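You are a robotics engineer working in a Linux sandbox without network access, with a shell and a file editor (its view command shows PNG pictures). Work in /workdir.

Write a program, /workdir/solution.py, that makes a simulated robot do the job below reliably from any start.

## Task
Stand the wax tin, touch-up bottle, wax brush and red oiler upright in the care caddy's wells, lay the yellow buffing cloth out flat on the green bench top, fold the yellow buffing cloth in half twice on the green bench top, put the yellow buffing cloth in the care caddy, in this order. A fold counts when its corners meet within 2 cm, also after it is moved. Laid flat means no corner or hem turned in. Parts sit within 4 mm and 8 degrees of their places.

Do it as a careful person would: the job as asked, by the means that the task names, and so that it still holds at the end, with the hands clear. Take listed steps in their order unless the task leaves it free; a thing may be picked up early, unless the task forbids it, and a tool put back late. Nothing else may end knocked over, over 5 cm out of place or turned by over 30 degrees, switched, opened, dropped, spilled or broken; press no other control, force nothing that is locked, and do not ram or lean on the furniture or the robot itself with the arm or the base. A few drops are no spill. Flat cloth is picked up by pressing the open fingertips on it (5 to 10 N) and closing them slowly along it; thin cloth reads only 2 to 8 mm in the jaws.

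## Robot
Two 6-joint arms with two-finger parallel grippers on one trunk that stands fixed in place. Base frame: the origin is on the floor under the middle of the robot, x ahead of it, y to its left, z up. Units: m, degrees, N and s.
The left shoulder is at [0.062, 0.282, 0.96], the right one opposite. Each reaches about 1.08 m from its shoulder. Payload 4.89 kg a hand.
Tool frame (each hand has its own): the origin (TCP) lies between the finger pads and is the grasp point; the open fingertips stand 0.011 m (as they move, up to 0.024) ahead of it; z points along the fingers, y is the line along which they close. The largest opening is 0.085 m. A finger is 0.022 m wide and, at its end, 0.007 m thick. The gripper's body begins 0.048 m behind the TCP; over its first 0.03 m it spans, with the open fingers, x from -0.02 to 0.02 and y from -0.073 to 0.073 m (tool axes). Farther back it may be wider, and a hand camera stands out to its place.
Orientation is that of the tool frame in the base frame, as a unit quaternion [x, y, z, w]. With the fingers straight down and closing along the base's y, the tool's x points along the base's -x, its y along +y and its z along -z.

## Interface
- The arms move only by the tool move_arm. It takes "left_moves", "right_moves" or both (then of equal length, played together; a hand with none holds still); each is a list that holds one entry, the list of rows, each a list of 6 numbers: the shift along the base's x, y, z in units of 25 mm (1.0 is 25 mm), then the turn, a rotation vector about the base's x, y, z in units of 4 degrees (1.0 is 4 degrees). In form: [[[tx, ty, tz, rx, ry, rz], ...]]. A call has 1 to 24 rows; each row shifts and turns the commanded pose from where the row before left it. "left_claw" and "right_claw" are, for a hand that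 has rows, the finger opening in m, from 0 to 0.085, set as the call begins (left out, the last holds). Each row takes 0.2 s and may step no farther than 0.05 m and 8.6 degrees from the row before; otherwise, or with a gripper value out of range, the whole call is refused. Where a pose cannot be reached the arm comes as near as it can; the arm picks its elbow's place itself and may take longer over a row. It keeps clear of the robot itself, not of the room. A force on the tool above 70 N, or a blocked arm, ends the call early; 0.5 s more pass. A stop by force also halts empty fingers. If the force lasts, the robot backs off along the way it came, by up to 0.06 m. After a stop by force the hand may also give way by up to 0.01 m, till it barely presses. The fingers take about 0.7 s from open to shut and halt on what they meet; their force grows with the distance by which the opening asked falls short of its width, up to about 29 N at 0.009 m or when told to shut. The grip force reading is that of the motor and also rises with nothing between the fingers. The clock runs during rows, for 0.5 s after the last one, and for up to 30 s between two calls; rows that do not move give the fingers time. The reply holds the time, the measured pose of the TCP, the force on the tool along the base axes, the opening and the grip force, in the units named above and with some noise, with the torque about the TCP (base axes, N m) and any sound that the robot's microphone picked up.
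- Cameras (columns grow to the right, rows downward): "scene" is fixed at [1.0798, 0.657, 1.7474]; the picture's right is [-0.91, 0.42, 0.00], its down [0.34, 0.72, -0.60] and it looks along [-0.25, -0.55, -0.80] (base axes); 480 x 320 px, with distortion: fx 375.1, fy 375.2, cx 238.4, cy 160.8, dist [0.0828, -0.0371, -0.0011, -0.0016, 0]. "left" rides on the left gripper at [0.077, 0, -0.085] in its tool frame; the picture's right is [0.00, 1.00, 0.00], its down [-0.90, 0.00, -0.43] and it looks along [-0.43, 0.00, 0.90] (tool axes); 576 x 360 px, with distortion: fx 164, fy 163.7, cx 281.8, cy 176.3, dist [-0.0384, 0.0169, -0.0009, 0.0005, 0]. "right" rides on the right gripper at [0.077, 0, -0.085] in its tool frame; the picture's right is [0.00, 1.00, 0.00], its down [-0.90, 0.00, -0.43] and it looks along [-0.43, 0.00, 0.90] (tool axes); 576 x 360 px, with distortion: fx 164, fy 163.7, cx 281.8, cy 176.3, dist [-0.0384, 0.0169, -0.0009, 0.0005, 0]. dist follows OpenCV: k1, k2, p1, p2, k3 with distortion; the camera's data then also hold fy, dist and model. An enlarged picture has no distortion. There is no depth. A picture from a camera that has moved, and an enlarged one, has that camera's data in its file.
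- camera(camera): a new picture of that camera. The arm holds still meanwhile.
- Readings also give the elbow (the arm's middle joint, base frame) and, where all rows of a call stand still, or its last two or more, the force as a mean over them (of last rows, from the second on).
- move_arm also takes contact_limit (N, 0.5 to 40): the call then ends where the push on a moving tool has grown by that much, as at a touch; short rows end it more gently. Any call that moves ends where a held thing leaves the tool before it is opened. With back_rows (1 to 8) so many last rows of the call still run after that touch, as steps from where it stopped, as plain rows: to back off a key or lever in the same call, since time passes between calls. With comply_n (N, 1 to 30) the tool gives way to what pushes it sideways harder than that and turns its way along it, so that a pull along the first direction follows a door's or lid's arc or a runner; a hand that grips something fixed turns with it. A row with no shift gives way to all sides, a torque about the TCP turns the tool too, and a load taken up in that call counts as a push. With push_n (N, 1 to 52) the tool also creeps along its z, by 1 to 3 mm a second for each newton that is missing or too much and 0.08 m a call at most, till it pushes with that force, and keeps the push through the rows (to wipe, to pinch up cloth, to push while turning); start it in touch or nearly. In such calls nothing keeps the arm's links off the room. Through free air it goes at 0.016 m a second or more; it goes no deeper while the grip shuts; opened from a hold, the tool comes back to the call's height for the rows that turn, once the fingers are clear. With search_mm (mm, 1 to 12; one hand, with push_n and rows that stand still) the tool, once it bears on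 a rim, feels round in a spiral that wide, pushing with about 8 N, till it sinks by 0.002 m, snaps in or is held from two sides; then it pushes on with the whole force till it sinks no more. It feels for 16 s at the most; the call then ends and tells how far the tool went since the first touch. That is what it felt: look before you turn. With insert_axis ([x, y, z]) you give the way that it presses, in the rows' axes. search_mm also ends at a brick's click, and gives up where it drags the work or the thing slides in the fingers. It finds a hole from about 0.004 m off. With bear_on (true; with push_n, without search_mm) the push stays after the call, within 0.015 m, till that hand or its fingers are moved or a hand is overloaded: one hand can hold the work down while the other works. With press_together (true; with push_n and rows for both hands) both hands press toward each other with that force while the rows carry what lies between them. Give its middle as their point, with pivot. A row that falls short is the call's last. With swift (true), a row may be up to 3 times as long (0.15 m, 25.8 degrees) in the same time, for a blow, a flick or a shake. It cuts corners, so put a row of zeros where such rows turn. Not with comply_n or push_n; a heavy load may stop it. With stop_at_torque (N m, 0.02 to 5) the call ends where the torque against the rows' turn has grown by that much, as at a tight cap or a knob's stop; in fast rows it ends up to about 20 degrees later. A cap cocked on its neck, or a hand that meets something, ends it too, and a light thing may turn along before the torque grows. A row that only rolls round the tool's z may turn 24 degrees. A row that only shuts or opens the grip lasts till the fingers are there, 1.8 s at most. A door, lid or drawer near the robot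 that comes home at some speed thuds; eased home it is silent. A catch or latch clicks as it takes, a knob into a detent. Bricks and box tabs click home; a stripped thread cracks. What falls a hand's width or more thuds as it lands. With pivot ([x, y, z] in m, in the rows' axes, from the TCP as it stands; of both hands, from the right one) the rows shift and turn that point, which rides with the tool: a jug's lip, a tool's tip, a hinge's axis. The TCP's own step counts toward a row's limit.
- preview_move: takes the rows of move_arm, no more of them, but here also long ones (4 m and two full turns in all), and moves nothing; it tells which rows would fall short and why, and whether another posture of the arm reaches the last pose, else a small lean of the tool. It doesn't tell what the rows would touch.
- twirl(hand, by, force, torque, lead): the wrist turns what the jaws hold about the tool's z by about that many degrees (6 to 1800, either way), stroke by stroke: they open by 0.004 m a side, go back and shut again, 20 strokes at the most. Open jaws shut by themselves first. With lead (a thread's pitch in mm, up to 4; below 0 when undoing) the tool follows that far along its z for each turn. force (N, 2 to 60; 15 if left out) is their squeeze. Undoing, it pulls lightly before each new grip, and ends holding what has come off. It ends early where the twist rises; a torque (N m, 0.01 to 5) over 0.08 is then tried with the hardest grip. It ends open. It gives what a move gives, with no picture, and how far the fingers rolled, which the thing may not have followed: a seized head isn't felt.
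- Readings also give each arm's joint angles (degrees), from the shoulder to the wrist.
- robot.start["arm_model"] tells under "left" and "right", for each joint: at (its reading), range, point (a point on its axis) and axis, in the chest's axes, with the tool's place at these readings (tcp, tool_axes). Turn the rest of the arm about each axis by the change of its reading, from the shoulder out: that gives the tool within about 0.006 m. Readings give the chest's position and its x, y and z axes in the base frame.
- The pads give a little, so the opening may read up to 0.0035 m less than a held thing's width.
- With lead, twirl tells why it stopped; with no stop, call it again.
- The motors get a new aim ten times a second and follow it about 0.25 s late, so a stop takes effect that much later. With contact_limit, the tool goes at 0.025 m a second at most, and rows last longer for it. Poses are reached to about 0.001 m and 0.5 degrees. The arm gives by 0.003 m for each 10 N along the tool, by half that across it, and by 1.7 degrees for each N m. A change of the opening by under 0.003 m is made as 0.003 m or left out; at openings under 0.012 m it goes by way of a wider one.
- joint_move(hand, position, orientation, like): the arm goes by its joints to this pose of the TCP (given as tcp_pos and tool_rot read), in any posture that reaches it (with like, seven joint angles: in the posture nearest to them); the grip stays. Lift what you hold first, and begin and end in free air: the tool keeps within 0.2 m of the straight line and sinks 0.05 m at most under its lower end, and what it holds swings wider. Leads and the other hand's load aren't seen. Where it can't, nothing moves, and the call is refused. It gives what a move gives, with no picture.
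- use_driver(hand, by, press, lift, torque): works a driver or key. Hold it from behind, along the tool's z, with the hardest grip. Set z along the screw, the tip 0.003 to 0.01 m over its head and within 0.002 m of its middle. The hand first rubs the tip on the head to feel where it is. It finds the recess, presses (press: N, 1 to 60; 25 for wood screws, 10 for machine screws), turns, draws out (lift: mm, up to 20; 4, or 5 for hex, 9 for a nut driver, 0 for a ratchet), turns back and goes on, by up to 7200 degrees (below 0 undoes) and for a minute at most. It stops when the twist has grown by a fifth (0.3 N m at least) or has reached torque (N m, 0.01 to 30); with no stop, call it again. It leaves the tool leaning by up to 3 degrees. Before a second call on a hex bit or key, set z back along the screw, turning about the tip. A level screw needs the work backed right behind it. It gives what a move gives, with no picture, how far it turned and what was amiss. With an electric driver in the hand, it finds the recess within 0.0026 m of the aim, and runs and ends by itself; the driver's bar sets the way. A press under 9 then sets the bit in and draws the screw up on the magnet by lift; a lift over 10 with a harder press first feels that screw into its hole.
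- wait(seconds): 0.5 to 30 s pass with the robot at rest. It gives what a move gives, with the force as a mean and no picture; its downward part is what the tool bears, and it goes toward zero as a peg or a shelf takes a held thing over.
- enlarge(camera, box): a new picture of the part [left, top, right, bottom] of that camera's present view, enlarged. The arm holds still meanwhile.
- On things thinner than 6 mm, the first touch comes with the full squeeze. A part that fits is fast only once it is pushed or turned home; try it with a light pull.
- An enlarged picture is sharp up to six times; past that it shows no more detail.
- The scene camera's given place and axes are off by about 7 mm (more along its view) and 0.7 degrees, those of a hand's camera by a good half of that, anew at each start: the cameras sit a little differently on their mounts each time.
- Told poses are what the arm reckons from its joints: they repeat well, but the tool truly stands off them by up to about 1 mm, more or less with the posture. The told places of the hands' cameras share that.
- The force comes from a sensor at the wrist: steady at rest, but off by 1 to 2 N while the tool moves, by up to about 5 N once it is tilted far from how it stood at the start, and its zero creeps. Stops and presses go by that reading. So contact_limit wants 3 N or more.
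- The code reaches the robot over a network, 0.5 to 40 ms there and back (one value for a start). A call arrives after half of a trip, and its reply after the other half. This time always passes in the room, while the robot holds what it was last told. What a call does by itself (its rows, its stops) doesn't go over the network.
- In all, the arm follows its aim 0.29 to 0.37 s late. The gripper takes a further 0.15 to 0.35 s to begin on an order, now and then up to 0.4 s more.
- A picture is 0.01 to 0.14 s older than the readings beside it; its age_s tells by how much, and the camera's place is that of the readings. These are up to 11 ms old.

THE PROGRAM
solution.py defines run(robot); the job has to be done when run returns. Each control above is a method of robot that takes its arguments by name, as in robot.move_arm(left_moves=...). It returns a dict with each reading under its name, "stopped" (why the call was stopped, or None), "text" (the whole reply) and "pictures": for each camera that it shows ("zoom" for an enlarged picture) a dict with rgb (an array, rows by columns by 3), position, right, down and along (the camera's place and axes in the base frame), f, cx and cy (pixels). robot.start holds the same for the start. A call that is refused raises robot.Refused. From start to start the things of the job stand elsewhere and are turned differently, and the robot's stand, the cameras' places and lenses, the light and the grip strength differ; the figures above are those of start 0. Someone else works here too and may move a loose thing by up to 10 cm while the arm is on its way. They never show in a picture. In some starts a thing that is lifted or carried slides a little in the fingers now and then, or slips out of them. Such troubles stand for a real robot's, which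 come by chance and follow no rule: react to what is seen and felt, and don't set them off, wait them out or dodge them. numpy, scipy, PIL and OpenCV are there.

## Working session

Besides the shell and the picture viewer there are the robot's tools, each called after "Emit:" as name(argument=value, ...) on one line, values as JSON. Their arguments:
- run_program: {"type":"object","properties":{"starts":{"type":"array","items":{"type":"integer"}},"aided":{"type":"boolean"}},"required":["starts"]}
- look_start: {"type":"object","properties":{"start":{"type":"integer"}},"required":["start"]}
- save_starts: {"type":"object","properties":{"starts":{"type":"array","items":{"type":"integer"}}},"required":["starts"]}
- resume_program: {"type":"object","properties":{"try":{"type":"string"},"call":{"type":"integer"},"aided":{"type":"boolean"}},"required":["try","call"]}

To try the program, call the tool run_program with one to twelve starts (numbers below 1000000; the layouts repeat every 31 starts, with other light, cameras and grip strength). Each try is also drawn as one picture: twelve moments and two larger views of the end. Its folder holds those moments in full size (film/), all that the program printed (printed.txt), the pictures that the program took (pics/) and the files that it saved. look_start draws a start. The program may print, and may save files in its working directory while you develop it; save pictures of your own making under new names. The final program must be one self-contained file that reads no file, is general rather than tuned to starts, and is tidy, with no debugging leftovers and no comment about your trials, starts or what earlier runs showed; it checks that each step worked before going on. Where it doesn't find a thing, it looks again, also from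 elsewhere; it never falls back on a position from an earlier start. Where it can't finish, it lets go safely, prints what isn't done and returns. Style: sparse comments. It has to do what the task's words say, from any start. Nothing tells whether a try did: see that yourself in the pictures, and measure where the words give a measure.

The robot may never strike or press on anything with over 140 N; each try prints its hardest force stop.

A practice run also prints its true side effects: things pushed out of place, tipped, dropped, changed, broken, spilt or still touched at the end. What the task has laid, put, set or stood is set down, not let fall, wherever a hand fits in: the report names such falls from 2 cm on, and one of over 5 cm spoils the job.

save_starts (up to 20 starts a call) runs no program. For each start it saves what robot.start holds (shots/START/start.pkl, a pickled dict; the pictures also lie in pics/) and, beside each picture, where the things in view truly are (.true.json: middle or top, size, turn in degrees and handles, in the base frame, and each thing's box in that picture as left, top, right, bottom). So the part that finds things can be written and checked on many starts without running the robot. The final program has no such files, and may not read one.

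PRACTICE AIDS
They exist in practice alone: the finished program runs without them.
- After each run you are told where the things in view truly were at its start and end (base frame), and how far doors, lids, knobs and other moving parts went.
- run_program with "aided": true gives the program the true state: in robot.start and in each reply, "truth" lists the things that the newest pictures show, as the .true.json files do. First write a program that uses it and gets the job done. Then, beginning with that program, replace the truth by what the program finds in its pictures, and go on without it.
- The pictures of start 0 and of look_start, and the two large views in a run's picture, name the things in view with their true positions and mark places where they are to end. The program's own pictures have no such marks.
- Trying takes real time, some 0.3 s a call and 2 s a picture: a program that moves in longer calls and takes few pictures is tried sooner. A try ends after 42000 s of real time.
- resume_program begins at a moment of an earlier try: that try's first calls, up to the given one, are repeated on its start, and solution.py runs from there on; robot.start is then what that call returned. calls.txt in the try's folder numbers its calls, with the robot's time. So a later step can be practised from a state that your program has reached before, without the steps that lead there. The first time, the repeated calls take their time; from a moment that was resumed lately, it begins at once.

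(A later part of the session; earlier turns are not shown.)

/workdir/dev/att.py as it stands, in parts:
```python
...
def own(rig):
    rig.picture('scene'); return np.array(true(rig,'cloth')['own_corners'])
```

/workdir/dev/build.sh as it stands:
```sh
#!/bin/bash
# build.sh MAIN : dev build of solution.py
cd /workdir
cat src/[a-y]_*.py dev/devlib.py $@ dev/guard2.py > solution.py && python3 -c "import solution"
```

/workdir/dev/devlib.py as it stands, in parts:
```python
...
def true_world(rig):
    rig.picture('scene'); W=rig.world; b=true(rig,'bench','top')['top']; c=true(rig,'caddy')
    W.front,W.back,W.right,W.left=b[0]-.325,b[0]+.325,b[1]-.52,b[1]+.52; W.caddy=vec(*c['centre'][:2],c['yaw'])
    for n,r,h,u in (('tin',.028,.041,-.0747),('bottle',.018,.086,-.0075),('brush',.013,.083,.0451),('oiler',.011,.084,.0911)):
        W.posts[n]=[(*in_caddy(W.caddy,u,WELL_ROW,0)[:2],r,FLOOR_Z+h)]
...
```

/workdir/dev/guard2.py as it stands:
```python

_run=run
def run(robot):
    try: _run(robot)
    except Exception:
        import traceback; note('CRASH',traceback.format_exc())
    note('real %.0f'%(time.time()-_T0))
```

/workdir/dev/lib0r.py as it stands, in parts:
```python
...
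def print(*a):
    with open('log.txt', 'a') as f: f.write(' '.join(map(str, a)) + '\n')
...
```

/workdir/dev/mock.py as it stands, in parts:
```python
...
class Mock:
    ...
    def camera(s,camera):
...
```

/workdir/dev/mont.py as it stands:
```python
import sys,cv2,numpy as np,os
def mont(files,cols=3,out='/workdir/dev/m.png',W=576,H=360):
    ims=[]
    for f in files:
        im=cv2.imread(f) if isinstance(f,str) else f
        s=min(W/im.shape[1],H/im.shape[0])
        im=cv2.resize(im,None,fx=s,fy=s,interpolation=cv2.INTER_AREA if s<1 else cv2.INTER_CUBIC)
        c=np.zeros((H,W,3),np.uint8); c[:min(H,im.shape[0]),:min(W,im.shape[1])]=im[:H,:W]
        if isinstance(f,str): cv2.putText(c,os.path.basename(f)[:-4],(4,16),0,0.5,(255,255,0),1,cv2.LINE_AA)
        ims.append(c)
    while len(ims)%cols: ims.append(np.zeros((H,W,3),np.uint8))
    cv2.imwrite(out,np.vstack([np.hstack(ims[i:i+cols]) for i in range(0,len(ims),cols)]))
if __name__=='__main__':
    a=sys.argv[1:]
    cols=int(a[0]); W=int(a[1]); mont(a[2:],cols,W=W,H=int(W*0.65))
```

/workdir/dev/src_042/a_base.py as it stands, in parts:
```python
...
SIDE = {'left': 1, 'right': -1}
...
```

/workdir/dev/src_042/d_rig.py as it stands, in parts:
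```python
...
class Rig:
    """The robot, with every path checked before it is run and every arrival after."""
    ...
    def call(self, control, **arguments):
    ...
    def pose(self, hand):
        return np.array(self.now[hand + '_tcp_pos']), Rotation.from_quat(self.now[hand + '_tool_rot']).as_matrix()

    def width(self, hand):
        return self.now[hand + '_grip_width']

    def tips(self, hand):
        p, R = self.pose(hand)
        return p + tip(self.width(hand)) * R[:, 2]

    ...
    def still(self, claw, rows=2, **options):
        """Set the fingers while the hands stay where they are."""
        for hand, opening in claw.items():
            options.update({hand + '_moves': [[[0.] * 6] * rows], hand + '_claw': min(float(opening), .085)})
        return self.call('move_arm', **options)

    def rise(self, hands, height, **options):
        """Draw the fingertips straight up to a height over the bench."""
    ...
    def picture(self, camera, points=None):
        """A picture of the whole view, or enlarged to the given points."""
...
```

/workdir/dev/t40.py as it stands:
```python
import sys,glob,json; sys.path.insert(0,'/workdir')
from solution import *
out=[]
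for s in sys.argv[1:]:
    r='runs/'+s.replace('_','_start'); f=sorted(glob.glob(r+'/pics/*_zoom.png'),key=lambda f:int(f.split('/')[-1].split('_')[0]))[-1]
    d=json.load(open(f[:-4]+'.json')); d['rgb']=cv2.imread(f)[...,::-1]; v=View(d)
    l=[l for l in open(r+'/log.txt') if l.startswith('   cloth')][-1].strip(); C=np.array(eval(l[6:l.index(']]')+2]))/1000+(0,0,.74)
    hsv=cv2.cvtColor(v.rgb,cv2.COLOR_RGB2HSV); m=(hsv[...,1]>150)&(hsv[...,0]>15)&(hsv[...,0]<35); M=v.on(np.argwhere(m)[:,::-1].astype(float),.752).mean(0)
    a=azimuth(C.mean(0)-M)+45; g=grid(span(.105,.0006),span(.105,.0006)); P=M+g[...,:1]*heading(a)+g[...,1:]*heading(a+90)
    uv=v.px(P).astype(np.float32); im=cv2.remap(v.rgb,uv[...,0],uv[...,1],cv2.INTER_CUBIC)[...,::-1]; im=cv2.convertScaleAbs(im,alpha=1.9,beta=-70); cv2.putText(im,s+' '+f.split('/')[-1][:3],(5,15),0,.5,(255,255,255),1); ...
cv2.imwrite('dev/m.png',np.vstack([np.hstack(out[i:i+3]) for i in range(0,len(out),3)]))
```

```bash
cd /workdir && for s in 181 178 187 189; do echo "== $s"; awk '/STEP first_fold/{p=1} p{print} /STEP turn_stack|ROUND/{if(p&&c++>=0){p=0}}' runs/042_start$s/log.txt | cut -c1-200 | head -32; done
```

```text
== 181
STEP first_fold 404
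   shape [335. 333. 331. 333.] blunt 8 skew 12 area 0.983
   fold {'left': ([0.79, 0.34], 91, 0), 'right': ([0.79, 0.04], 91, 0)}
   pinch left 0.0035 lean 0 right 0.0061 lean 0
   cloth [[514, -2, 42], [514, 13, 39], [517, 349, 59], [517, 321, 49]] 0.08 top 206 t=620/1087
   cloth [[643, 2, 6], [646, 13, 4], [667, 350, 4], [656, 322, 9]] 0.52 top 18 t=636/1114
STEP turn_strip 422
   shape [168. 342. 165. 345.] blunt 20 skew 5 area 0.500
   gap 9 [168. 342. 165. 345.]
   slide {'left': (np.float64(1.6), 1.8, 20), 'right': (np.float64(0.1), 1.7, 16)}
   slid {'left': [1.3, 1.6, 5.9], 'right': [-1.1, -1.0, 4.2]}
   cloth [[943, -13, 5], [933, -8, 4], [606, 53, 4], [632, 40, 9]] 0.51 top 18 t=666/1158
STEP second_fold 436
   shape [170. 342. 166. 340.] blunt 19 skew 7 area 0.501
   skew 9.2
   slide {'left': (np.float64(1.3), 1.8, 0)}
   slid {'left': [1.9, 1.5, 4.2]}
   cloth [[907, -6, 5], [896, -2, 4], [562, 53, 3], [589, 39, 9]] 0.52 top 18 t=682/1174
   level grip 0.0023
   cloth [[890, -10, 5], [878, -6, 3], [544, 47, 18], [573, 35, 15]] 0.52 top 18 t=692/1206
   level grip 0.0023
   cloth [[560, 44, 19], [560, 49, 32], [543, 51, 366], [557, 41, 340]] 0.07 top 366 t=699/1227
   cloth [[614, 57, 1], [624, 51, 1], [770, 51, 150], [786, 41, 125]] 0.3 top 150 t=704/1245
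   corner left [0.631 0.214] az -48 angle 96 flaw 2.1 true 0 off [ -17. -157.   -1.]
   corner right [0.615 0.055] az 38 angle 103 flaw 2.5 true 0 off [-1.  2. -1.]
   cloth [[613, 57, 1], [624, 51, 1], [613, 69, 34], [638, 59, 18]] 0.26 top 37 t=708/1259
   caddy [  0.926   -0.2408 215.    ] 0.53
   cloth [[613, 57, 1], [623, 51, 1], [609, 66, 8], [631, 58, 12]] 0.26 top 19 t=728/1276
STEP turn_stack 476
== 178
STEP first_fold 419
   shape [334. 337. 335. 334.] blunt 5 skew 4 area 0.994
   fold {'left': ([0.8, 0.28], 88, 0), 'right': ([0.79, -0.03], 88, 0)}
   pinch left 0.0027 lean 0 right 0.0027 lean 0
   cloth [[518, 255, 59], [517, 237, 24], [521, -98, 41], [509, -76, 41]] 0.08 top 206 t=707/1228
   cloth [[658, 255, 1], [624, 234, 10], [638, -95, 1], [636, -74, 10]] 0.53 top 17 t=723/1256
STEP turn_strip 437
   shape [164. 340. 181. 348.] blunt 15 skew 3 area 0.523
   gap 28 [164. 340. 181. 348.]
TROUBLE the corners of the fold do not meet
   cloth [[658, 255, 1], [624, 234, 10], [638, -95, 1], [636, -74, 10]] 0.53 top 17 t=733/1261
STEP turn_strip 442
   shape [164. 340. 181. 348.] blunt 15 skew 3 area 0.523
   gap 29 [164. 340. 181. 348.]
TROUBLE the corners of the fold do not meet
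   cloth [[658, 255, 1], [624, 234, 10], [638, -95, 1], [636, -74, 10]] 0.53 top 17 t=742/1265
STEP turn_strip 447
   shape [164. 340. 181. 348.] blunt 15 skew 3 area 0.523
   gap 28 [164. 340. 181. 348.]
TROUBLE the corners of the fold do not meet
TROUBLE the cloth cannot be folded and stowed
   cloth [[658, 255, 1], [624, 234, 10], [638, -95, 1], [636, -74, 10]] 0.53 top 17 t=756/1271
   cloth [[658, 255, 1], [624, 234, 10], [638, -95, 1], [636, -74, 10]] 0.53 top 17 t=756/1272
ROUND 0 call 456
STEP first_fold 776
   shape [333. 338. 336. 332.] blunt 4 skew 6 area 0.992
   fold {'left': ([0.79, 0.24], -91, 0), 'right': ([0.79, -0.06], 89, 0)}
   pinch left 0.0027 lean 0 right 0.0036 lean 0
   cloth [[528, -89, 39], [504, -80, 41], [500, 250, 39], [517, 245, 39]] 0.09 top 206 t=1388/2843
   cloth [[634, -87, 1], [631, -79, 8], [633, 247, 3], [635, 245, 1]] 0.51 top 8 t=1404/2872
STEP turn_strip 794
   shape [338. 171. 336. 168.] blunt 5 skew 1 area 0.505
== 187
STEP first_fold 548
   shape [334. 327. 334. 338.] blunt 4 skew 12 area 0.985
   fold {'left': ([0.79, 0.35], 90, 0), 'right': ([0.79, 0.05], 90, 0)}
   pinch left 0.0031 lean 0 right 0.0029 lean 0
   cloth [[492, 329, 40], [513, 2, 57], [530, 4, 19], [526, 332, 40]] 0.1 top 206 t=889/1915
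   cloth [[640, 332, 2], [652, 6, 11], [616, 11, 1], [644, 342, 1]] 0.52 top 17 t=905/1941
STEP turn_strip 566
   shape [337. 176. 337. 164.] blunt 7 skew 0 area 0.511
   gap 17 [176. 337. 164. 337.]
   slide {'left': (np.float64(1.3), 0.2, 20), 'right': (np.float64(0.5), 2.7, 16)}
   slid {'left': [-0.7, 1.8, 3.1], 'right': [0.8, -0.1, 5.4]}
   cloth [[619, 28, 3], [941, 16, 10], [930, -20, 1], [608, 34, 1]] 0.52 top 17 t=933/1986
STEP second_fold 580
   shape [338. 167. 332. 170.] blunt 8 skew 5 area 0.502
   skew 8.3
   slide {'left': (np.float64(1.1), 1.0, 0)}
   slid {'left': [1.3, -0.2, 4.0]}
   cloth [[573, 28, 1], [903, 21, 10], [895, -15, 1], [563, 35, 0]] 0.52 top 17 t=947/2002
   level grip 0.0023
   cloth [[557, 24, 17], [887, 16, 10], [880, -20, 1], [546, 29, 17]] 0.52 top 18 t=957/2026
   level grip 0.0029
   cloth [[550, 28, 354], [572, 56, 26], [557, 24, 30], [543, 34, 365]] 0.06 top 365 t=963/2049
   cloth [[778, 28, 138], [624, 41, 1], [630, 12, 1], [771, 33, 148]] 0.3 top 148 t=969/2071
   corner left [0.624 0.191] az -50 angle 90 flaw 2.4 true 1 off [   0. -150.   -1.]
   corner right [0.632 0.012] az 52 angle 94 flaw 0.2 true 2 off [-2.  0. -1.]
   cloth [[642, 4, 27], [621, 41, 1], [625, 12, 1], [631, 8, 32]] 0.26 top 33 t=972/2086
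   caddy [ 8.9680e-01 -2.4630e-01  3.1832e+02] 0.53
   cloth [[641, 1, 4], [621, 41, 1], [625, 12, 1], [626, 6, 2]] 0.27 top 19 t=993/2105
STEP turn_stack 620
STEP first_fold 880
   shape [334. 333. 335. 333.] blunt 6 skew 12 area 0.986
   fold {'left': ([0.79, 0.34], 89, 0), 'right': ([0.79, 0.04], 89, 0)}
== 189
STEP first_fold 563
   shape [335. 334. 336. 336.] blunt 5 skew 10 area 0.995
   fold {'left': ([0.79, 0.32], 89, 0), 'right': ([0.79, 0.02], 89, 0)}
   pinch left 0.0023 lean 0 right 0.0029 lean 0
   cloth [[514, 327, 40], [514, 317, 42], [524, -15, 41], [514, -7, 43]] 0.08 top 207 t=896/1944
   cloth [[635, 325, 2], [641, 320, 1], [640, -12, 1], [638, -3, 3]] 0.52 top 14 t=913/1971
STEP turn_strip 581
   shape [340. 170. 337. 169.] blunt 6 skew 0 area 0.506
   gap 4 [169. 340. 170. 337.]
   slide {'left': (np.float64(2.0), 0.6, 20), 'right': (np.float64(-0.5), 1.2, 16)}
   slid {'left': [0.8, 2.2, 3.2], 'right': [-2.3, -0.3, 5.5]}
   cloth [[608, 23, 2], [613, 28, 1], [941, -22, 1], [932, -22, 3]] 0.51 top 11 t=942/2015
STEP second_fold 595
   shape [341. 170. 337. 168.] blunt 5 skew 5 area 0.506
   skew 8.4
   slide {'left': (np.float64(1.6), 2.5, 0)}
   slid {'left': [1.9, 1.6, 3.9]}
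   cloth [[565, 24, 14], [587, 29, -1], [901, -19, 1], [892, -20, 3]] 0.52 top 18 t=957/2030
   level grip 0.0029
   cloth [[549, 20, 19], [572, 28, 15], [889, -22, 1], [880, -22, 4]] 0.51 top 19 t=966/2059
   level grip 0.0023
   cloth [[546, 24, 362], [553, 33, 342], [562, 35, 19], [568, 24, 30]] 0.05 top 363 t=973/2086
   cloth [[773, 24, 146], [782, 32, 126], [613, 31, 3], [622, 20, 7]] 0.31 top 148 t=978/2104
   corner left [0.618 0.186] az -39 angle 85 flaw 3.1 true 2 off [  -5. -155.    1.]
   corner right [0.618 0.022] az 49 angle 112 flaw 3.8 true 3 off [ 4. -2.  5.]
   cloth [[622, 22, 32], [640, 32, 19], [613, 31, 2], [621, 20, 7]] 0.27 top 35 t=982/2117
   caddy [  0.8117  -0.251  214.84  ] 0.51
   cloth [[616, 20, 7], [636, 32, 4], [613, 31, 3], [621, 19, 5]] 0.27 top 24 t=1004/2140
STEP turn_stack 635
```

```bash
cd /workdir && ls runs/042_start181/*.jpg | tail -14;  ls runs/042_start187/*.jpg | tr '\n' ' ' | sed 's/runs.042_start187.//g'; echo;  ls runs/042_start178/*.jpg | tr '\n' ' ' | sed 's/runs.042_start178.//g'; echo; ls runs/042_start189/*.jpg | tail -12
```

```text
runs/042_start181/v16_survey.jpg
runs/042_start181/v17_survey.jpg
runs/042_start181/v18_survey.jpg
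runs/042_start181/v19_survey.jpg
runs/042_start181/v20_survey.jpg
runs/042_start181/v21_survey.jpg
runs/042_start181/v22_level.jpg
runs/042_start181/v23_level.jpg
runs/042_start181/v24_left.jpg
runs/042_start181/v25_right.jpg
runs/042_start181/v26_survey.jpg
runs/042_start181/v27_survey.jpg
runs/042_start181/v28_level.jpg
runs/042_start181/v29_survey.jpg
v01_survey.jpg v02_left.jpg v03_tip.jpg v04_right.jpg v05_tip.jpg v06_left.jpg v07_tip.jpg v08_right.jpg v09_tip.jpg v10_left.jpg v11_tip.jpg v12_left.jpg v13_survey.jpg v14_left.jpg v15_tip.jpg v16_right.jpg v17_tip.jpg v18_left.jpg v19_survey.jpg v20_left.jpg v21_tip.jpg v22_right.jpg v23_tip.jpg v24_left.jpg v25_tip.jpg v26_right.jpg v27_tip.jpg v28_left.jpg v29_tip.jpg v30_left.jpg v31_survey.jpg v32_left.jpg v33_right.jpg v34_survey.jpg v35_survey.jpg v36_left.jpg v37_right.jpg v38_right.jpg v39_survey.jpg v40_survey.jpg v41_survey.jpg v42_survey.jpg v43_survey.jpg v44_level.jpg v45_level.jpg v46_left.jpg v47_right.jpg v48_survey.jpg v49_survey.jpg v50_survey.jpg v51_left.jpg v52_tip.jpg v53_right.jpg v54_tip.jpg v55_left.jpg v56_tip.jpg v57_right.jpg v58_tip.jpg v59_left.jpg v60_tip.jpg v61_left.jpg v62_survey.jpg v63_left.jpg v64_tip.jpg v65_right.jpg v66_tip.jpg v67_left.jpg v68_tip.jpg v69_left.jpg v70_survey.jpg v71_left.jpg v72_right.jpg v73_survey.jpg v74_survey.jpg v75_survey.jpg v76_survey.jpg v77_survey.jpg v78_survey.jpg v79_level.jpg v80_level.jpg v81_left.jpg v82_right.jpg v83_survey.jpg v84_survey.jpg v85_level.jpg v86_survey.jpg 
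v01_survey.jpg v02_left.jpg v03_tip.jpg v04_right.jpg v05_tip.jpg v06_left.jpg v07_tip.jpg v08_right.jpg v09_tip.jpg v10_left.jpg v11_tip.jpg v12_left.jpg v13_survey.jpg v14_left.jpg v15_right.jpg v16_survey.jpg v17_survey.jpg v18_survey.jpg v19_left.jpg v20_right.jpg v21_survey.jpg v22_survey.jpg v23_survey.jpg v24_survey.jpg v25_survey.jpg v26_survey.jpg v27_survey.jpg v28_survey.jpg v29_left.jpg v30_tip.jpg v31_right.jpg v32_tip.jpg v33_left.jpg v34_tip.jpg v35_right.jpg v36_tip.jpg v37_left.jpg v38_tip.jpg v39_survey.jpg v40_left.jpg v41_tip.jpg v42_right.jpg v43_tip.jpg v44_left.jpg v45_tip.jpg v46_left.jpg v47_survey.jpg v48_left.jpg v49_tip.jpg v50_right.jpg v51_tip.jpg v52_left.jpg v53_tip.jpg v54_left.jpg v55_survey.jpg v56_left.jpg v57_right.jpg v58_survey.jpg v59_survey.jpg v60_survey.jpg v61_survey.jpg v62_survey.jpg v63_survey.jpg v64_level.jpg v65_level.jpg v66_left.jpg v67_right.jpg v68_survey.jpg v69_survey.jpg v70_level.jpg v71_survey.jpg 
runs/042_start189/v44_survey.jpg
runs/042_start189/v45_survey.jpg
runs/042_start189/v46_survey.jpg
runs/042_start189/v47_survey.jpg
runs/042_start189/v48_level.jpg
runs/042_start189/v49_level.jpg
runs/042_start189/v50_left.jpg
runs/042_start189/v51_right.jpg
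runs/042_start189/v52_survey.jpg
runs/042_start189/v53_survey.jpg
runs/042_start189/v54_level.jpg
runs/042_start189/v55_survey.jpg
```

```bash
cd /workdir && R=runs/042_start; python3 dev/mont.py 3 620 ${R}181/v19_survey.jpg ${R}178/v24_survey.jpg ${R}187/v41_survey.jpg ${R}181/v20_survey.jpg ${R}178/v25_survey.jpg ${R}187/v42_survey.jpg ${R}189/v48_level.jpg ${R}189/v49_level.jpg ${R}189/v52_survey.jpg
```

```text
(no output)
```

View /workdir/dev/m.png

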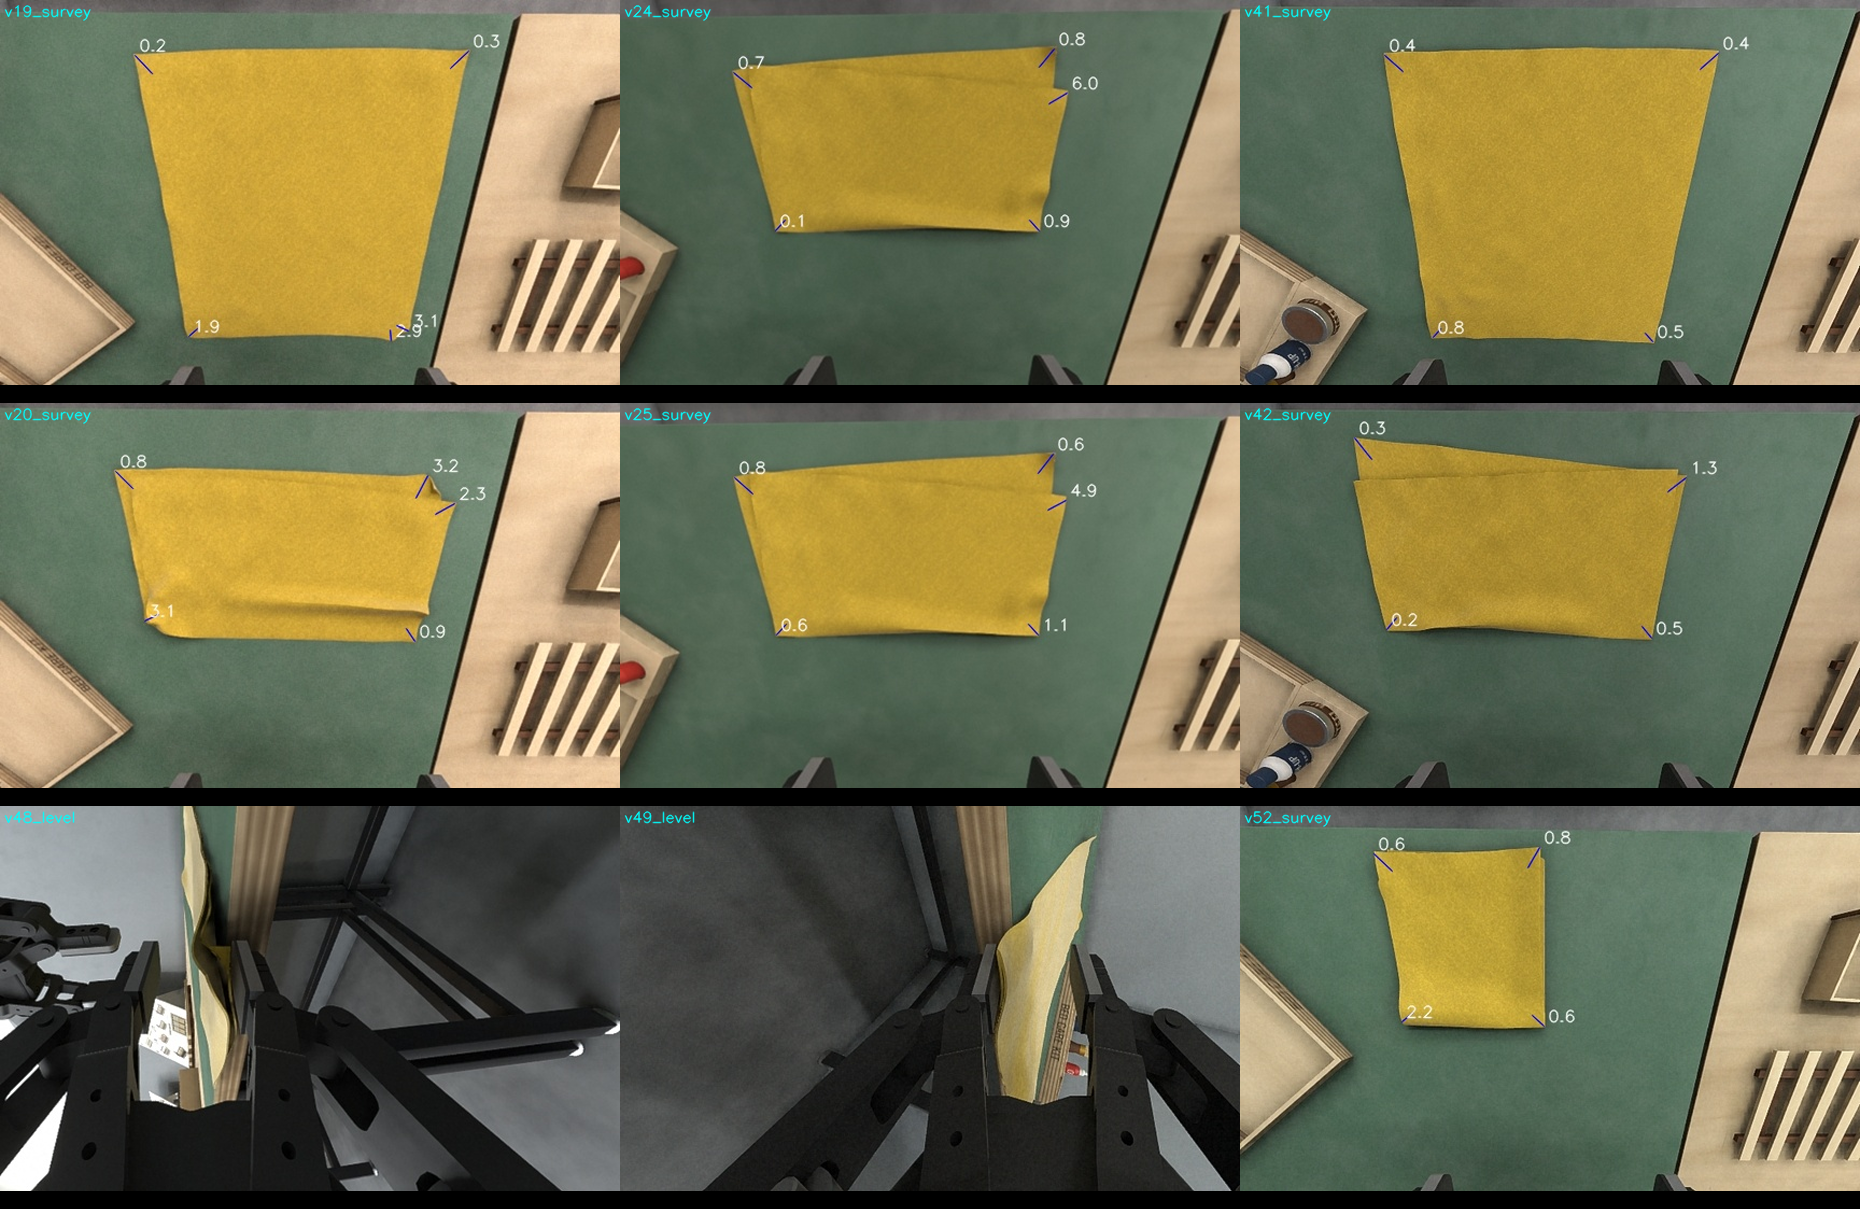

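```bash
cd /workdir && for s in 179 182 176 180 183; do echo "== $s"; awk '/STEP stow/{p=1} p{print} /in tray/{if(p){exit}}' runs/042_start$s/log.txt | grep -E 'cloth|tray|level' | cut -c1-200; done; ls runs/042_start182/*level.jpg; python3 dev/t40.py 042_176 042_178 042_179 042_180 042_181 042_183 042_187 042_189 042_189
```

```text
== 179
   cloth [[561, 117, 3], [570, 115, 2], [567, 116, 0], [569, 113, 11]] 0.27 top 16 t=827/1666
   level grip 0.004
   cloth [[654, 117, 302], [659, 115, 295], [656, 116, 297], [660, 112, 297]] 0.11 top 302 t=836/1702
   tray way -45 (510) lean 35
   cloth [[819, -107, 45], [821, -111, 38], [819, -109, 40], [820, -114, 40]] 0.24 top 45 t=846/1738
   cloth [[806, -101, 19], [809, -103, 14], [806, -99, 10], [811, -113, 24]] 0.25 top 32 t=852/1750
   in tray -12 misfit 2.3
== 182
   cloth [[557, 47, 4], [563, 46, 2], [562, 44, 0], [559, 42, 4]] 0.27 top 17 t=620/1148
   level grip 0.0039
   cloth [[652, 47, 306], [654, 47, 302], [653, 44, 302], [655, 42, 304]] 0.11 top 306 t=630/1189
   tray way -45 (571) lean 35
   cloth [[678, -394, 49], [681, -394, 44], [681, -397, 44], [683, -397, 47]] 0.23 top 49 t=638/1224
   cloth [[662, -402, 11], [664, -400, 9], [662, -406, 7], [669, -404, 12]] 0.24 top 42 t=646/1235
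   in tray -15 misfit 4.0
== 176
   cloth [[564, 43, 3], [571, 39, 2], [569, 37, 0], [563, 35, 4]] 0.27 top 17 t=568/1009
   level grip 0.0041
   cloth [[657, 42, 301], [661, 39, 295], [659, 36, 296], [657, 35, 301]] 0.11 top 301 t=578/1052
   tray way 45 (134) lean 35
   cloth [[839, -233, 43], [839, -237, 38], [836, -237, 40], [834, -238, 45]] 0.24 top 45 t=588/1090
   cloth [[828, -221, 12], [829, -224, 10], [822, -223, 7], [823, -228, 13]] 0.25 top 33 t=594/1100
   in tray -12 misfit 1.4
== 180
   cloth [[557, 97, 4], [560, 100, 1], [562, 104, 2], [558, 96, 2]] 0.27 top 16 t=578/1094
   level grip 0.004
   cloth [[653, 97, 305], [652, 100, 302], [653, 104, 301], [652, 96, 304]] 0.1 top 305 t=588/1124
   tray way 45 (202) lean 35
   cloth [[735, -224, 48], [733, -222, 45], [733, -217, 44], [734, -225, 47]] 0.26 top 48 t=596/1154
   cloth [[720, -234, 11], [713, -230, 7], [716, -226, 9], [718, -233, 9]] 0.27 top 25 t=604/1168
   in tray -16 misfit 0.4
== 183
   cloth [[556, 87, 6], [555, 90, 5], [562, 92, 2], [561, 91, 0]] 0.27 top 17 t=763/1472
   level grip 0.0046
   cloth [[652, 87, 306], [650, 90, 306], [654, 91, 300], [652, 90, 301]] 0.1 top 306 t=773/1508
   tray way -135 (544) lean 35
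   cloth [[760, -275, 49], [758, -272, 50], [762, -272, 43], [760, -273, 44]] 0.26 top 50 t=782/1546
   cloth [[743, -278, 12], [739, -274, 10], [741, -272, 9], [737, -274, 7]] 0.27 top 25 t=789/1558
   in tray -13 misfit 0.3
runs/042_start182/v22_level.jpg
runs/042_start182/v23_level.jpg
runs/042_start182/v28_level.jpg
```

View /workdir/dev/m.png

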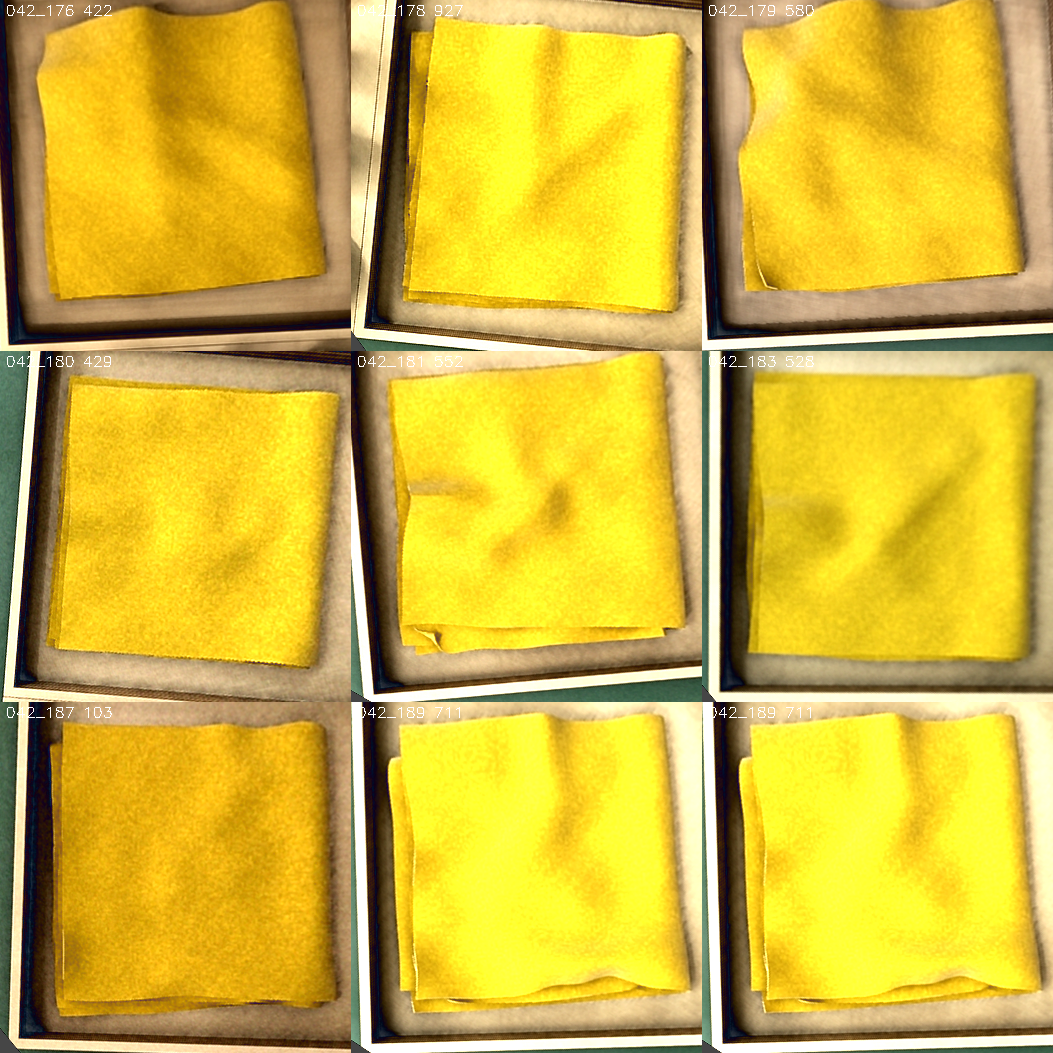

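```bash
cd /workdir && sed -n 420,440p runs/042_start178/calls.txt | cut -c1-260; cat src/d_rig.py; cat dev/att.py dev/x14.py
```

```text
420 684.4 s move_arm
421 688.2 s move_arm
422 690.7 s move_arm
423 692.1 s move_arm
424 693.6 s move_arm
425 694.5 s move_arm
426 700.6 s move_arm
427 701.7 s move_arm
428 707.0 s move_arm
429 707.1 s camera
430 711.6 s move_arm
431 713.7 s move_arm
432 715.0 s move_arm
433 716.1 s move_arm
434 719.2 s move_arm
435 720.1 s move_arm
436 723.0 s move_arm
437 723.1 s enlarge
438 724.6 s move_arm
439 727.9 s move_arm
440 729.4 s move_arm


# ---------------------------------------------------------------- the room and the robot

BENCH_SIZE = (.65, 1.04)
CADDY_HALF = vec(.112, .15)
WELL_ROW, TRAY_ROW, TRAY_HALF = .11, -.038, .106
Item = namedtuple('Item', 'radius height well bore grips')
ITEMS = {
    'wax tin': Item(.028, .041, -.0747, .029, (.025,)),
    'touch-up bottle': Item(.018, .086, -.0075, .019, (.030, .042)),
    'wax brush': Item(.013, .083, .0451, .0142, (.027, .044)),
    'red oiler': Item(.011, .084, .0911, .012, (.027, .036)),
}


def in_caddy(caddy, u, w, z):
    return vec(caddy[0], caddy[1], z) + u * heading(caddy[2]) + w * heading(caddy[2] + 90)


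class World:
    """What is known of the bench, the caddy (x, y, yaw) and the things that stand about."""

    def __init__(self):
        self.front, self.back, self.right, self.left = .5, 1.2, -.6, .6
        self.caddy = None
        self.feet, self.axes, self.posts, self.seated = {}, {}, {}, set()
        self.surveys = 0

    def raster(self, step, heights):
        return grid(np.arange(self.front, self.back, step), np.arange(self.right, self.left + .04, step), heights)

    def place(self, name, foot, axis=UP):
        radius, height = ITEMS[name][:2]
        self.feet[name], self.axes[name] = foot, axis
        self.posts[name] = [(x, y, radius, z + radius * norm(axis[:2]))
                            for x, y, z in foot + np.linspace(0, height, 5)[:, None] * axis]

    def place_caddy(self, caddy):
        self.caddy = caddy
        for name in self.seated:
            self.place(name, well(self, name))

    def caddy_local(self, points):
        return (points - in_caddy(self.caddy, 0, 0, 0)) @ heading(self.caddy[2] + vec(0, 90)).T

    def caddy_distance(self, points):
        return (np.abs(self.caddy_local(points)) - CADDY_HALF).max(-1)

    def tray_distance(self, points):
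        return np.abs(self.caddy_local(points) - (0, TRAY_ROW)).max(-1) - TRAY_HALF

    def standing(self, skip=()):
        """Rows of x, y, radius and top for all that stands about."""
        return np.array([(9, 9, 0, 0)] + [post for name, posts in self.posts.items() if name not in skip for post in posts])

    def clearance(self, balls, skip=()):
        """Least distance of the balls from the room; fingertips may touch the bench."""
        P, r = balls[:, :3], balls[:, 3]
        finger = r < .01

        def solid(sideways, top):
            over = P[:, 2] - top
            return np.where((sideways > 0) & (over > 0), np.hypot(sideways, over), np.maximum(sideways, over))

        beside = self.front - P[:, 0]
        distances = [P[:, 1] - self.right + .02, self.back - P[:, 0], solid(beside, BENCH_Z - .02 * finger),
                     solid(np.maximum(beside, self.left + .07 - P[:, 1]), BENCH_Z + .07)]
        if self.caddy is not None and 'caddy' not in skip:
            distances.append(solid(np.maximum(self.caddy_distance(P), -self.tray_distance(P)), RIM_Z - .008 * finger))
        posts = self.standing(skip)
        distances.append(solid(norm(P[:, :2] - posts[:, None, :2]) - posts[:, 2:3], posts[:, 3:]).min(0))
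        return (np.array(distances) - r).min()


def well(world, name):
    return in_caddy(world.caddy, ITEMS[name].well, WELL_ROW, FLOOR_Z)


def distance_to_posts(world, points, name):
    posts = world.standing([name])
    return (norm(points[..., None, :2] - posts[:, :2]) - posts[:, 2]).min(-1)


class Rig:
    """The robot, with every path checked before it is run and every arrival after."""

    def __init__(self, robot):
        self.robot, self.now = robot, robot.start
        self.world = World()
        self.mount = {name: np.zeros(6) for name in ('scene', 'left', 'right')}
        self.green = dict.fromkeys(self.mount, 0.)
        self.lens = robot.start['pictures']

    def call(self, control, **arguments):
        try:
            reply = getattr(self.robot, control)(**arguments)
        except self.robot.Refused as refusal:
            raise Trouble(f'{control} was refused: {refusal}')
        if 'left_tcp_pos' in reply:
            self.now = reply
        trace(self, control, reply)  #DEV
        return reply

    def pose(self, hand):
        return np.array(self.now[hand + '_tcp_pos']), Rotation.from_quat(self.now[hand + '_tool_rot']).as_matrix()

    def width(self, hand):
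        return self.now[hand + '_grip_width']

    def tips(self, hand):
        p, R = self.pose(hand)
        return p + tip(self.width(hand)) * R[:, 2]

    def yaw(self, hand):
        return attitude(hand, self.pose(hand))[0]

    def room(self, hand, pose):
        """How far an open hand at a pose, and its arm, would be from the other arm."""
        other = OTHER[hand]
        return gap(arm_balls(hand, pose, .07), arm_balls(other, self.pose(other), self.width(other)))

    def track(self, paths, speed, starts=None):
        """Cut the legs of the hands' paths into rows that the robot accepts."""
        track = {hand: [starts[hand] if starts else self.pose(hand)] for hand in paths}
        for leg in range(max(map(len, paths.values()))):
            goals = {hand: path[min(leg, len(path) - 1)] for hand, path in paths.items()}
            steps = 1
            while True:
                poses = {hand: [track[hand][-1]] + blend(hand, track[hand][-1], goals[hand], steps) for hand in paths}
                rows = np.vstack([self.rows(p) for p in poses.values()])
                excess = max(norm(rows[:, :3]).max() * .125 / speed, norm(rows[:, 3:]).max() / 2.1)
                if excess <= 1 and (steps > 1 or excess < .9):
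                    break
                steps = max(steps + 1, int(steps * excess))
            for hand in paths:
                track[hand] += poses[hand][1:]
        return track

    @staticmethod
    def rows(poses):
        return np.array([np.r_[(q - p) / .025, Rotation.from_matrix(Q @ R.T).as_rotvec(degrees=True) / 4]
                         for (p, R), (q, Q) in zip(poses, poses[1:])])

    def fault(self, track, claw=None, skip=()):
        """Why a track must not be run, or None. It may start closer to things than it may come."""
        opening = {hand: max(self.width(hand), (claw or {}).get(hand, 0)) for hand in SIDE}
        balls = {hand: arm_balls(hand, self.pose(hand), opening[hand]) for hand in SIDE}
        least_gap = min(.012, gap(*balls.values()) - .003)
        least = {hand: min(.001, self.world.clearance(balls[hand], skip) - .002) for hand in track}
        for poses in list(zip(*track.values()))[1:]:
            for hand, pose in zip(track, poses):
                if not reachable(hand, pose, 4, 4):
                    return f'the {hand} hand would leave its reach at {pose[0].round(2)}'
                balls[hand] = arm_balls(hand, pose, opening[hand])
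                if self.world.clearance(balls[hand], skip) < least[hand]:
                    return f'the {hand} arm would touch something at {pose[0].round(2)}'
            if gap(*balls.values()) < least_gap:
                return f'the arms would meet at {poses[0][0].round(2)}'

    def move(self, paths, speed=.24, claw=None, rest=0, skip=(), touch=None, **options):
        """Run paths (lists of poses). With touch, stop at that force and tell whether it came."""
        track = self.track(paths, speed)
        fault = self.fault(track, claw, skip)
        if fault:
            raise Trouble(fault)
        rows = {hand: self.rows(poses).tolist() + [[0.] * 6] * rest for hand, poses in track.items()}
        options.update({hand + '_claw': min(float(opening), .085) for hand, opening in (claw or {}).items()})
        if touch:
            options['contact_limit'] = touch
        for first in range(0, len(next(iter(rows.values()))), 24):
            moves = {hand + '_moves': [rows[hand][first:first + 24]] for hand in rows}
            stopped = self.call('move_arm', **moves, **options)['stopped']
            if stopped and touch and 'left the tool' not in stopped and 'passed its limit' not in stopped:
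                return True
            if stopped:
                raise Trouble(stopped)
            for hand, poses in track.items():
                p, R = poses[min(first + 24, len(poses) - 1)]
                if norm(self.pose(hand)[0] - p) > .012 or np.trace(self.pose(hand)[1] @ R.T) < 2.99:
                    raise Trouble(f'the {hand} hand did not arrive')
        return False

    def reach(self, hand, pose, opening):
        """Bring an empty hand to a pose, by a detour if the other arm is in the way."""
        away = unit((pose[0] - self.pose(OTHER[hand])[0]) * (1, 1, 0))
        home = unit((shoulder(hand) - pose[0]) * (1, 1, 0))
        paths = [[pose]] + [[shifted(pose, far * way + .03 * UP), pose]
                            for far in (.1, .2, .3) for way in (unit(away + home), away, home)]
        claw = {hand: opening}
        path = next((path for path in paths if not self.fault(self.track({hand: path}, .24), claw)), paths[0])
        self.move({hand: path}, claw=claw)

    def still(self, claw, rows=2, **options):
        """Set the fingers while the hands stay where they are."""
        for hand, opening in claw.items():
            options.update({hand + '_moves': [[[0.] * 6] * rows], hand + '_claw': min(float(opening), .085)})
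        return self.call('move_arm', **options)

    def rise(self, hands, height, **options):
        """Draw the fingertips straight up to a height over the bench."""
        paths = {}
        for hand in hands:
            goal = above(self.tips(hand), height)
            if goal[2] > self.tips(hand)[2] + .004:
                pose = shifted(self.pose(hand), goal - self.tips(hand))
                paths[hand] = [pose if reachable(hand, pose, 9, 2) else pointing(hand, goal, self.yaw(hand))]
        if paths:
            self.move(paths, **options)

    def picture(self, camera, points=None):
        """A picture of the whole view, or enlarged to the given points."""
        if points is None:
            return View(self.call('camera', camera=camera)['pictures'][camera], self.green[camera]).corrected(self.mount[camera])
        whole = View(self.lens[camera])
        if camera != 'scene':
            p, R = self.pose(camera)
            whole.pos, whole.axes = p + R @ (.077, 0, -.085), vec((0, 1, 0), (-.903, 0, -.43), (-.43, 0, .903)) @ R.T
        uv = whole.corrected(self.mount[camera]).px(points)
        low = np.clip(np.floor(uv.min(0)), 0, whole.size - 24)
        high = np.clip(np.ceil(uv.max(0)), low + 24, whole.size)
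        reply = self.call('enlarge', camera=camera, box=[int(n) for n in (*low, *high)])
        return View(reply['pictures']['zoom'], self.green[camera]).corrected(self.mount[camera])

    def calibrate(self, hand):
        p, R = self.pose(hand)
        self.mount[hand] = np.zeros(6)
        view = self.picture(hand, p + cube(vec(0, 0, -.006), .026, .062, .02) @ R.T)
        self.mount[hand], contrast = mount_error(view, (p, R), min(self.width(hand), .085))
        note('mount', hand, (self.mount[hand] * 1000).round(1), round(contrast, 2))  #DEV
        return contrast > .1

    def give_way(self, hand):
        """Draw a hand aside if it is close to the other arm."""
        if self.room(hand, self.pose(hand)) < .02:
            poses = [shifted(self.pose(hand), .05 * heading(course) + .02 * UP) for course in range(0, 360, 30)]
            free = [pose for pose in poses if not self.fault(self.track({hand: [pose]}, .1))]
            if free:
                self.move({hand: [max(free, key=lambda pose: self.room(hand, pose))]}, .1)

    def park(self, *hands):
        self.give_way(hands[0])
        self.rise(hands, .14)
        for hand in hands:
            pose = pointing(hand, vec(.47, .56, 1.02) if hand == 'left' else vec(.52, -.36, 1.02), 0)
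            if norm(self.pose(hand)[0] - pose[0]) > .01 or self.width(hand) < .08:
                self.reach(hand, pose, .085)

def attach(robot):
    rig=Rig(robot); rig.lens={}
    for h in ('scene','left','right'): rig.lens[h]=robot.camera(camera=h)['pictures'][h]
    rig.now=robot.wait(seconds=.5); true_world(rig)
    free=[h for h in SIDE if rig.width(h)>.03]
    if free: rig.rise(free,.12); rig.still({h:.085 for h in free},4)
    for h in free: rig.calibrate(h)
    for h in SIDE:
        v=View(rig.lens[h]); T=v.tints().reshape(-1,3); g=T[(T[:,0]<-.1)&(T[:,1]<-.02)&(T[:,1]>-.4)&(T[:,2]>3.6)]
        rig.green[h]=np.median(g,0)
    note('ITEMS DONE',work_middle(rig.world),rig.green['left'].round(2),rig.green['right'].round(2)); return rig
def own(rig):
    rig.picture('scene'); return np.array(true(rig,'cloth')['own_corners'])

def run(robot):
    rig=attach(robot); rig.world.posts['cloth']=[]
    for step,short,long in CLOTH_STEPS[FROM:TO]:
        cloth_step(rig,step,short,long)
    P=survey(rig)[1]; note('STEP end',rig.n); misfit(P,HALF,HALF)
FROM,TO=0,3
```

```bash
cd /workdir
cat > dev/x18.py <<'EOF'

def run(robot):
    rig=Rig(robot); rig.lens={h:robot.camera(camera=h)['pictures'][h] for h in ('scene','left','right')}
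    def tell(tag):
        rig.call('wait',seconds=.5); C=(own(rig)-(0,0,.74))*1000
        print(tag,C.round().astype(int).tolist(),*['%s w%.4f z%.4f F%s T%s'%(h[0],rig.width(h),rig.tips(h)[2],rig.now[h+'_wrist_force'],rig.now[h+'_torque']) for h in SIDE])
    true_world(rig); tell('pressed')
    print({h:(rig.tips(h).round(4),rig.pose(h)[1][:,1].round(4)) for h in SIDE})
    rig.still(dict.fromkeys(SIDE,0),3,push_n=7); tell('closed')
    for h in SIDE: rig.picture(h)
    rig.rise(SIDE,.016,speed=.05); tell('lifted')
    for h in SIDE: rig.picture(h)
EOF
bash dev/build.sh dev/att.py dev/x18.py
```

```text
(no output)
```

Emit:
resume_program(try="042_start178", call=425, aided=true)

```text
start 178: the program ran to its end; ended at 705 s after 16 calls; force stops 0; side effects: ck cloth is still touched; picture: runs/043_start178/film.png
truly, at the start (base frame, m): care caddy middle [0.858, -0.409, 0.753], turned 48.0 degrees; small wax tin middle [0.787, -0.063, 0.76], turned 105.0 degrees; touch-up bottle middle [0.706, 0.361, 0.783], turned -179.0 degrees; wax brush middle [0.747, 0.159, 0.782], turned 96.0 degrees; red oiler middle [0.634, 0.255, 0.782], turned -99.0 degrees; yellow buffing cloth middle [0.881, 0.215, 0.76], its own corners [[0.84, 0.235, 0.741], [0.868, 0.11, 0.741], [0.819, 0.204, 0.769], [0.907, 0.345, 0.741]], 18% lying open; green bench top top [0.92, -0.125, 0.74], turned -90.0 degrees; care caddy top [0.886, -0.434, 0.746], turned 48.0 degrees
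truly, at the end (base frame, m): care caddy middle [0.858, -0.409, 0.753], turned 48.0 degrees; small wax tin middle [0.725, -0.39, 0.766], turned 99.0 degrees; touch-up bottle middle [0.77, -0.341, 0.789], turned 174.0 degrees; wax brush middle [0.805, -0.303, 0.788], turned 93.0 degrees; yellow buffing cloth middle [0.803, 0.123, 0.743], its own corners [[0.671, 0.303, 0.741], [0.964, 0.279, 0.741], [0.938, -0.055, 0.741], [0.645, -0.029, 0.748]], 91% lying open; green bench top top [0.92, -0.125, 0.74], turned -90.0 degrees; bed slat middle [0.89, 0.488, 0.753], turned -90.0 degrees; bed slat middle [0.89, 0.529, 0.753], turned -90.0 degrees; model drawer middle [0.704, 0.545, 0.765], turned -93.0 degrees; slat rest middle [0.89, 0.59, 0.745], turned -90.0 degrees
pressed [[642, 298, 1], [975, 284, 1], [963, -48, 1], [629, -33, 8]] l w0.0504 z0.7417 F[-1.3, 0.2, 5.1] T[0.04, -0.07, -0.01] r w0.0504 z0.7419 F[-0.5, -0.8, 3.8] T[0.07, 0.03, 0.03]
{'left': (array([0.8016, 0.2749, 0.7417]), array([-9.992e-01,  3.960e-02,  1.000e-04])), 'right': (array([ 0.7898, -0.0267,  0.7419]), array([-9.993e-01,  3.680e-02,  1.000e-04]))}
closed [[670, 302, 1], [963, 281, 1], [940, -53, 1], [646, -30, 8]] l w0.0027 z0.7420 F[-1.9, 0.4, 5.7] T[0.02, -0.07, -0.01] r w0.0027 z0.7418 F[1.3, -0.1, 6.3] T[0.03, -0.03, 0.01]
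lifted [[671, 303, 1], [964, 279, 1], [938, -55, 1], [645, -29, 8]] l w0.0027 z0.7528 F[-0.1, 0.5, 0.0] T[-0.04, -0.04, -0.01] r w0.0027 z0.7517 F[0.8, -0.2, -0.6] T[0.05, 0.12, 0.0]
```

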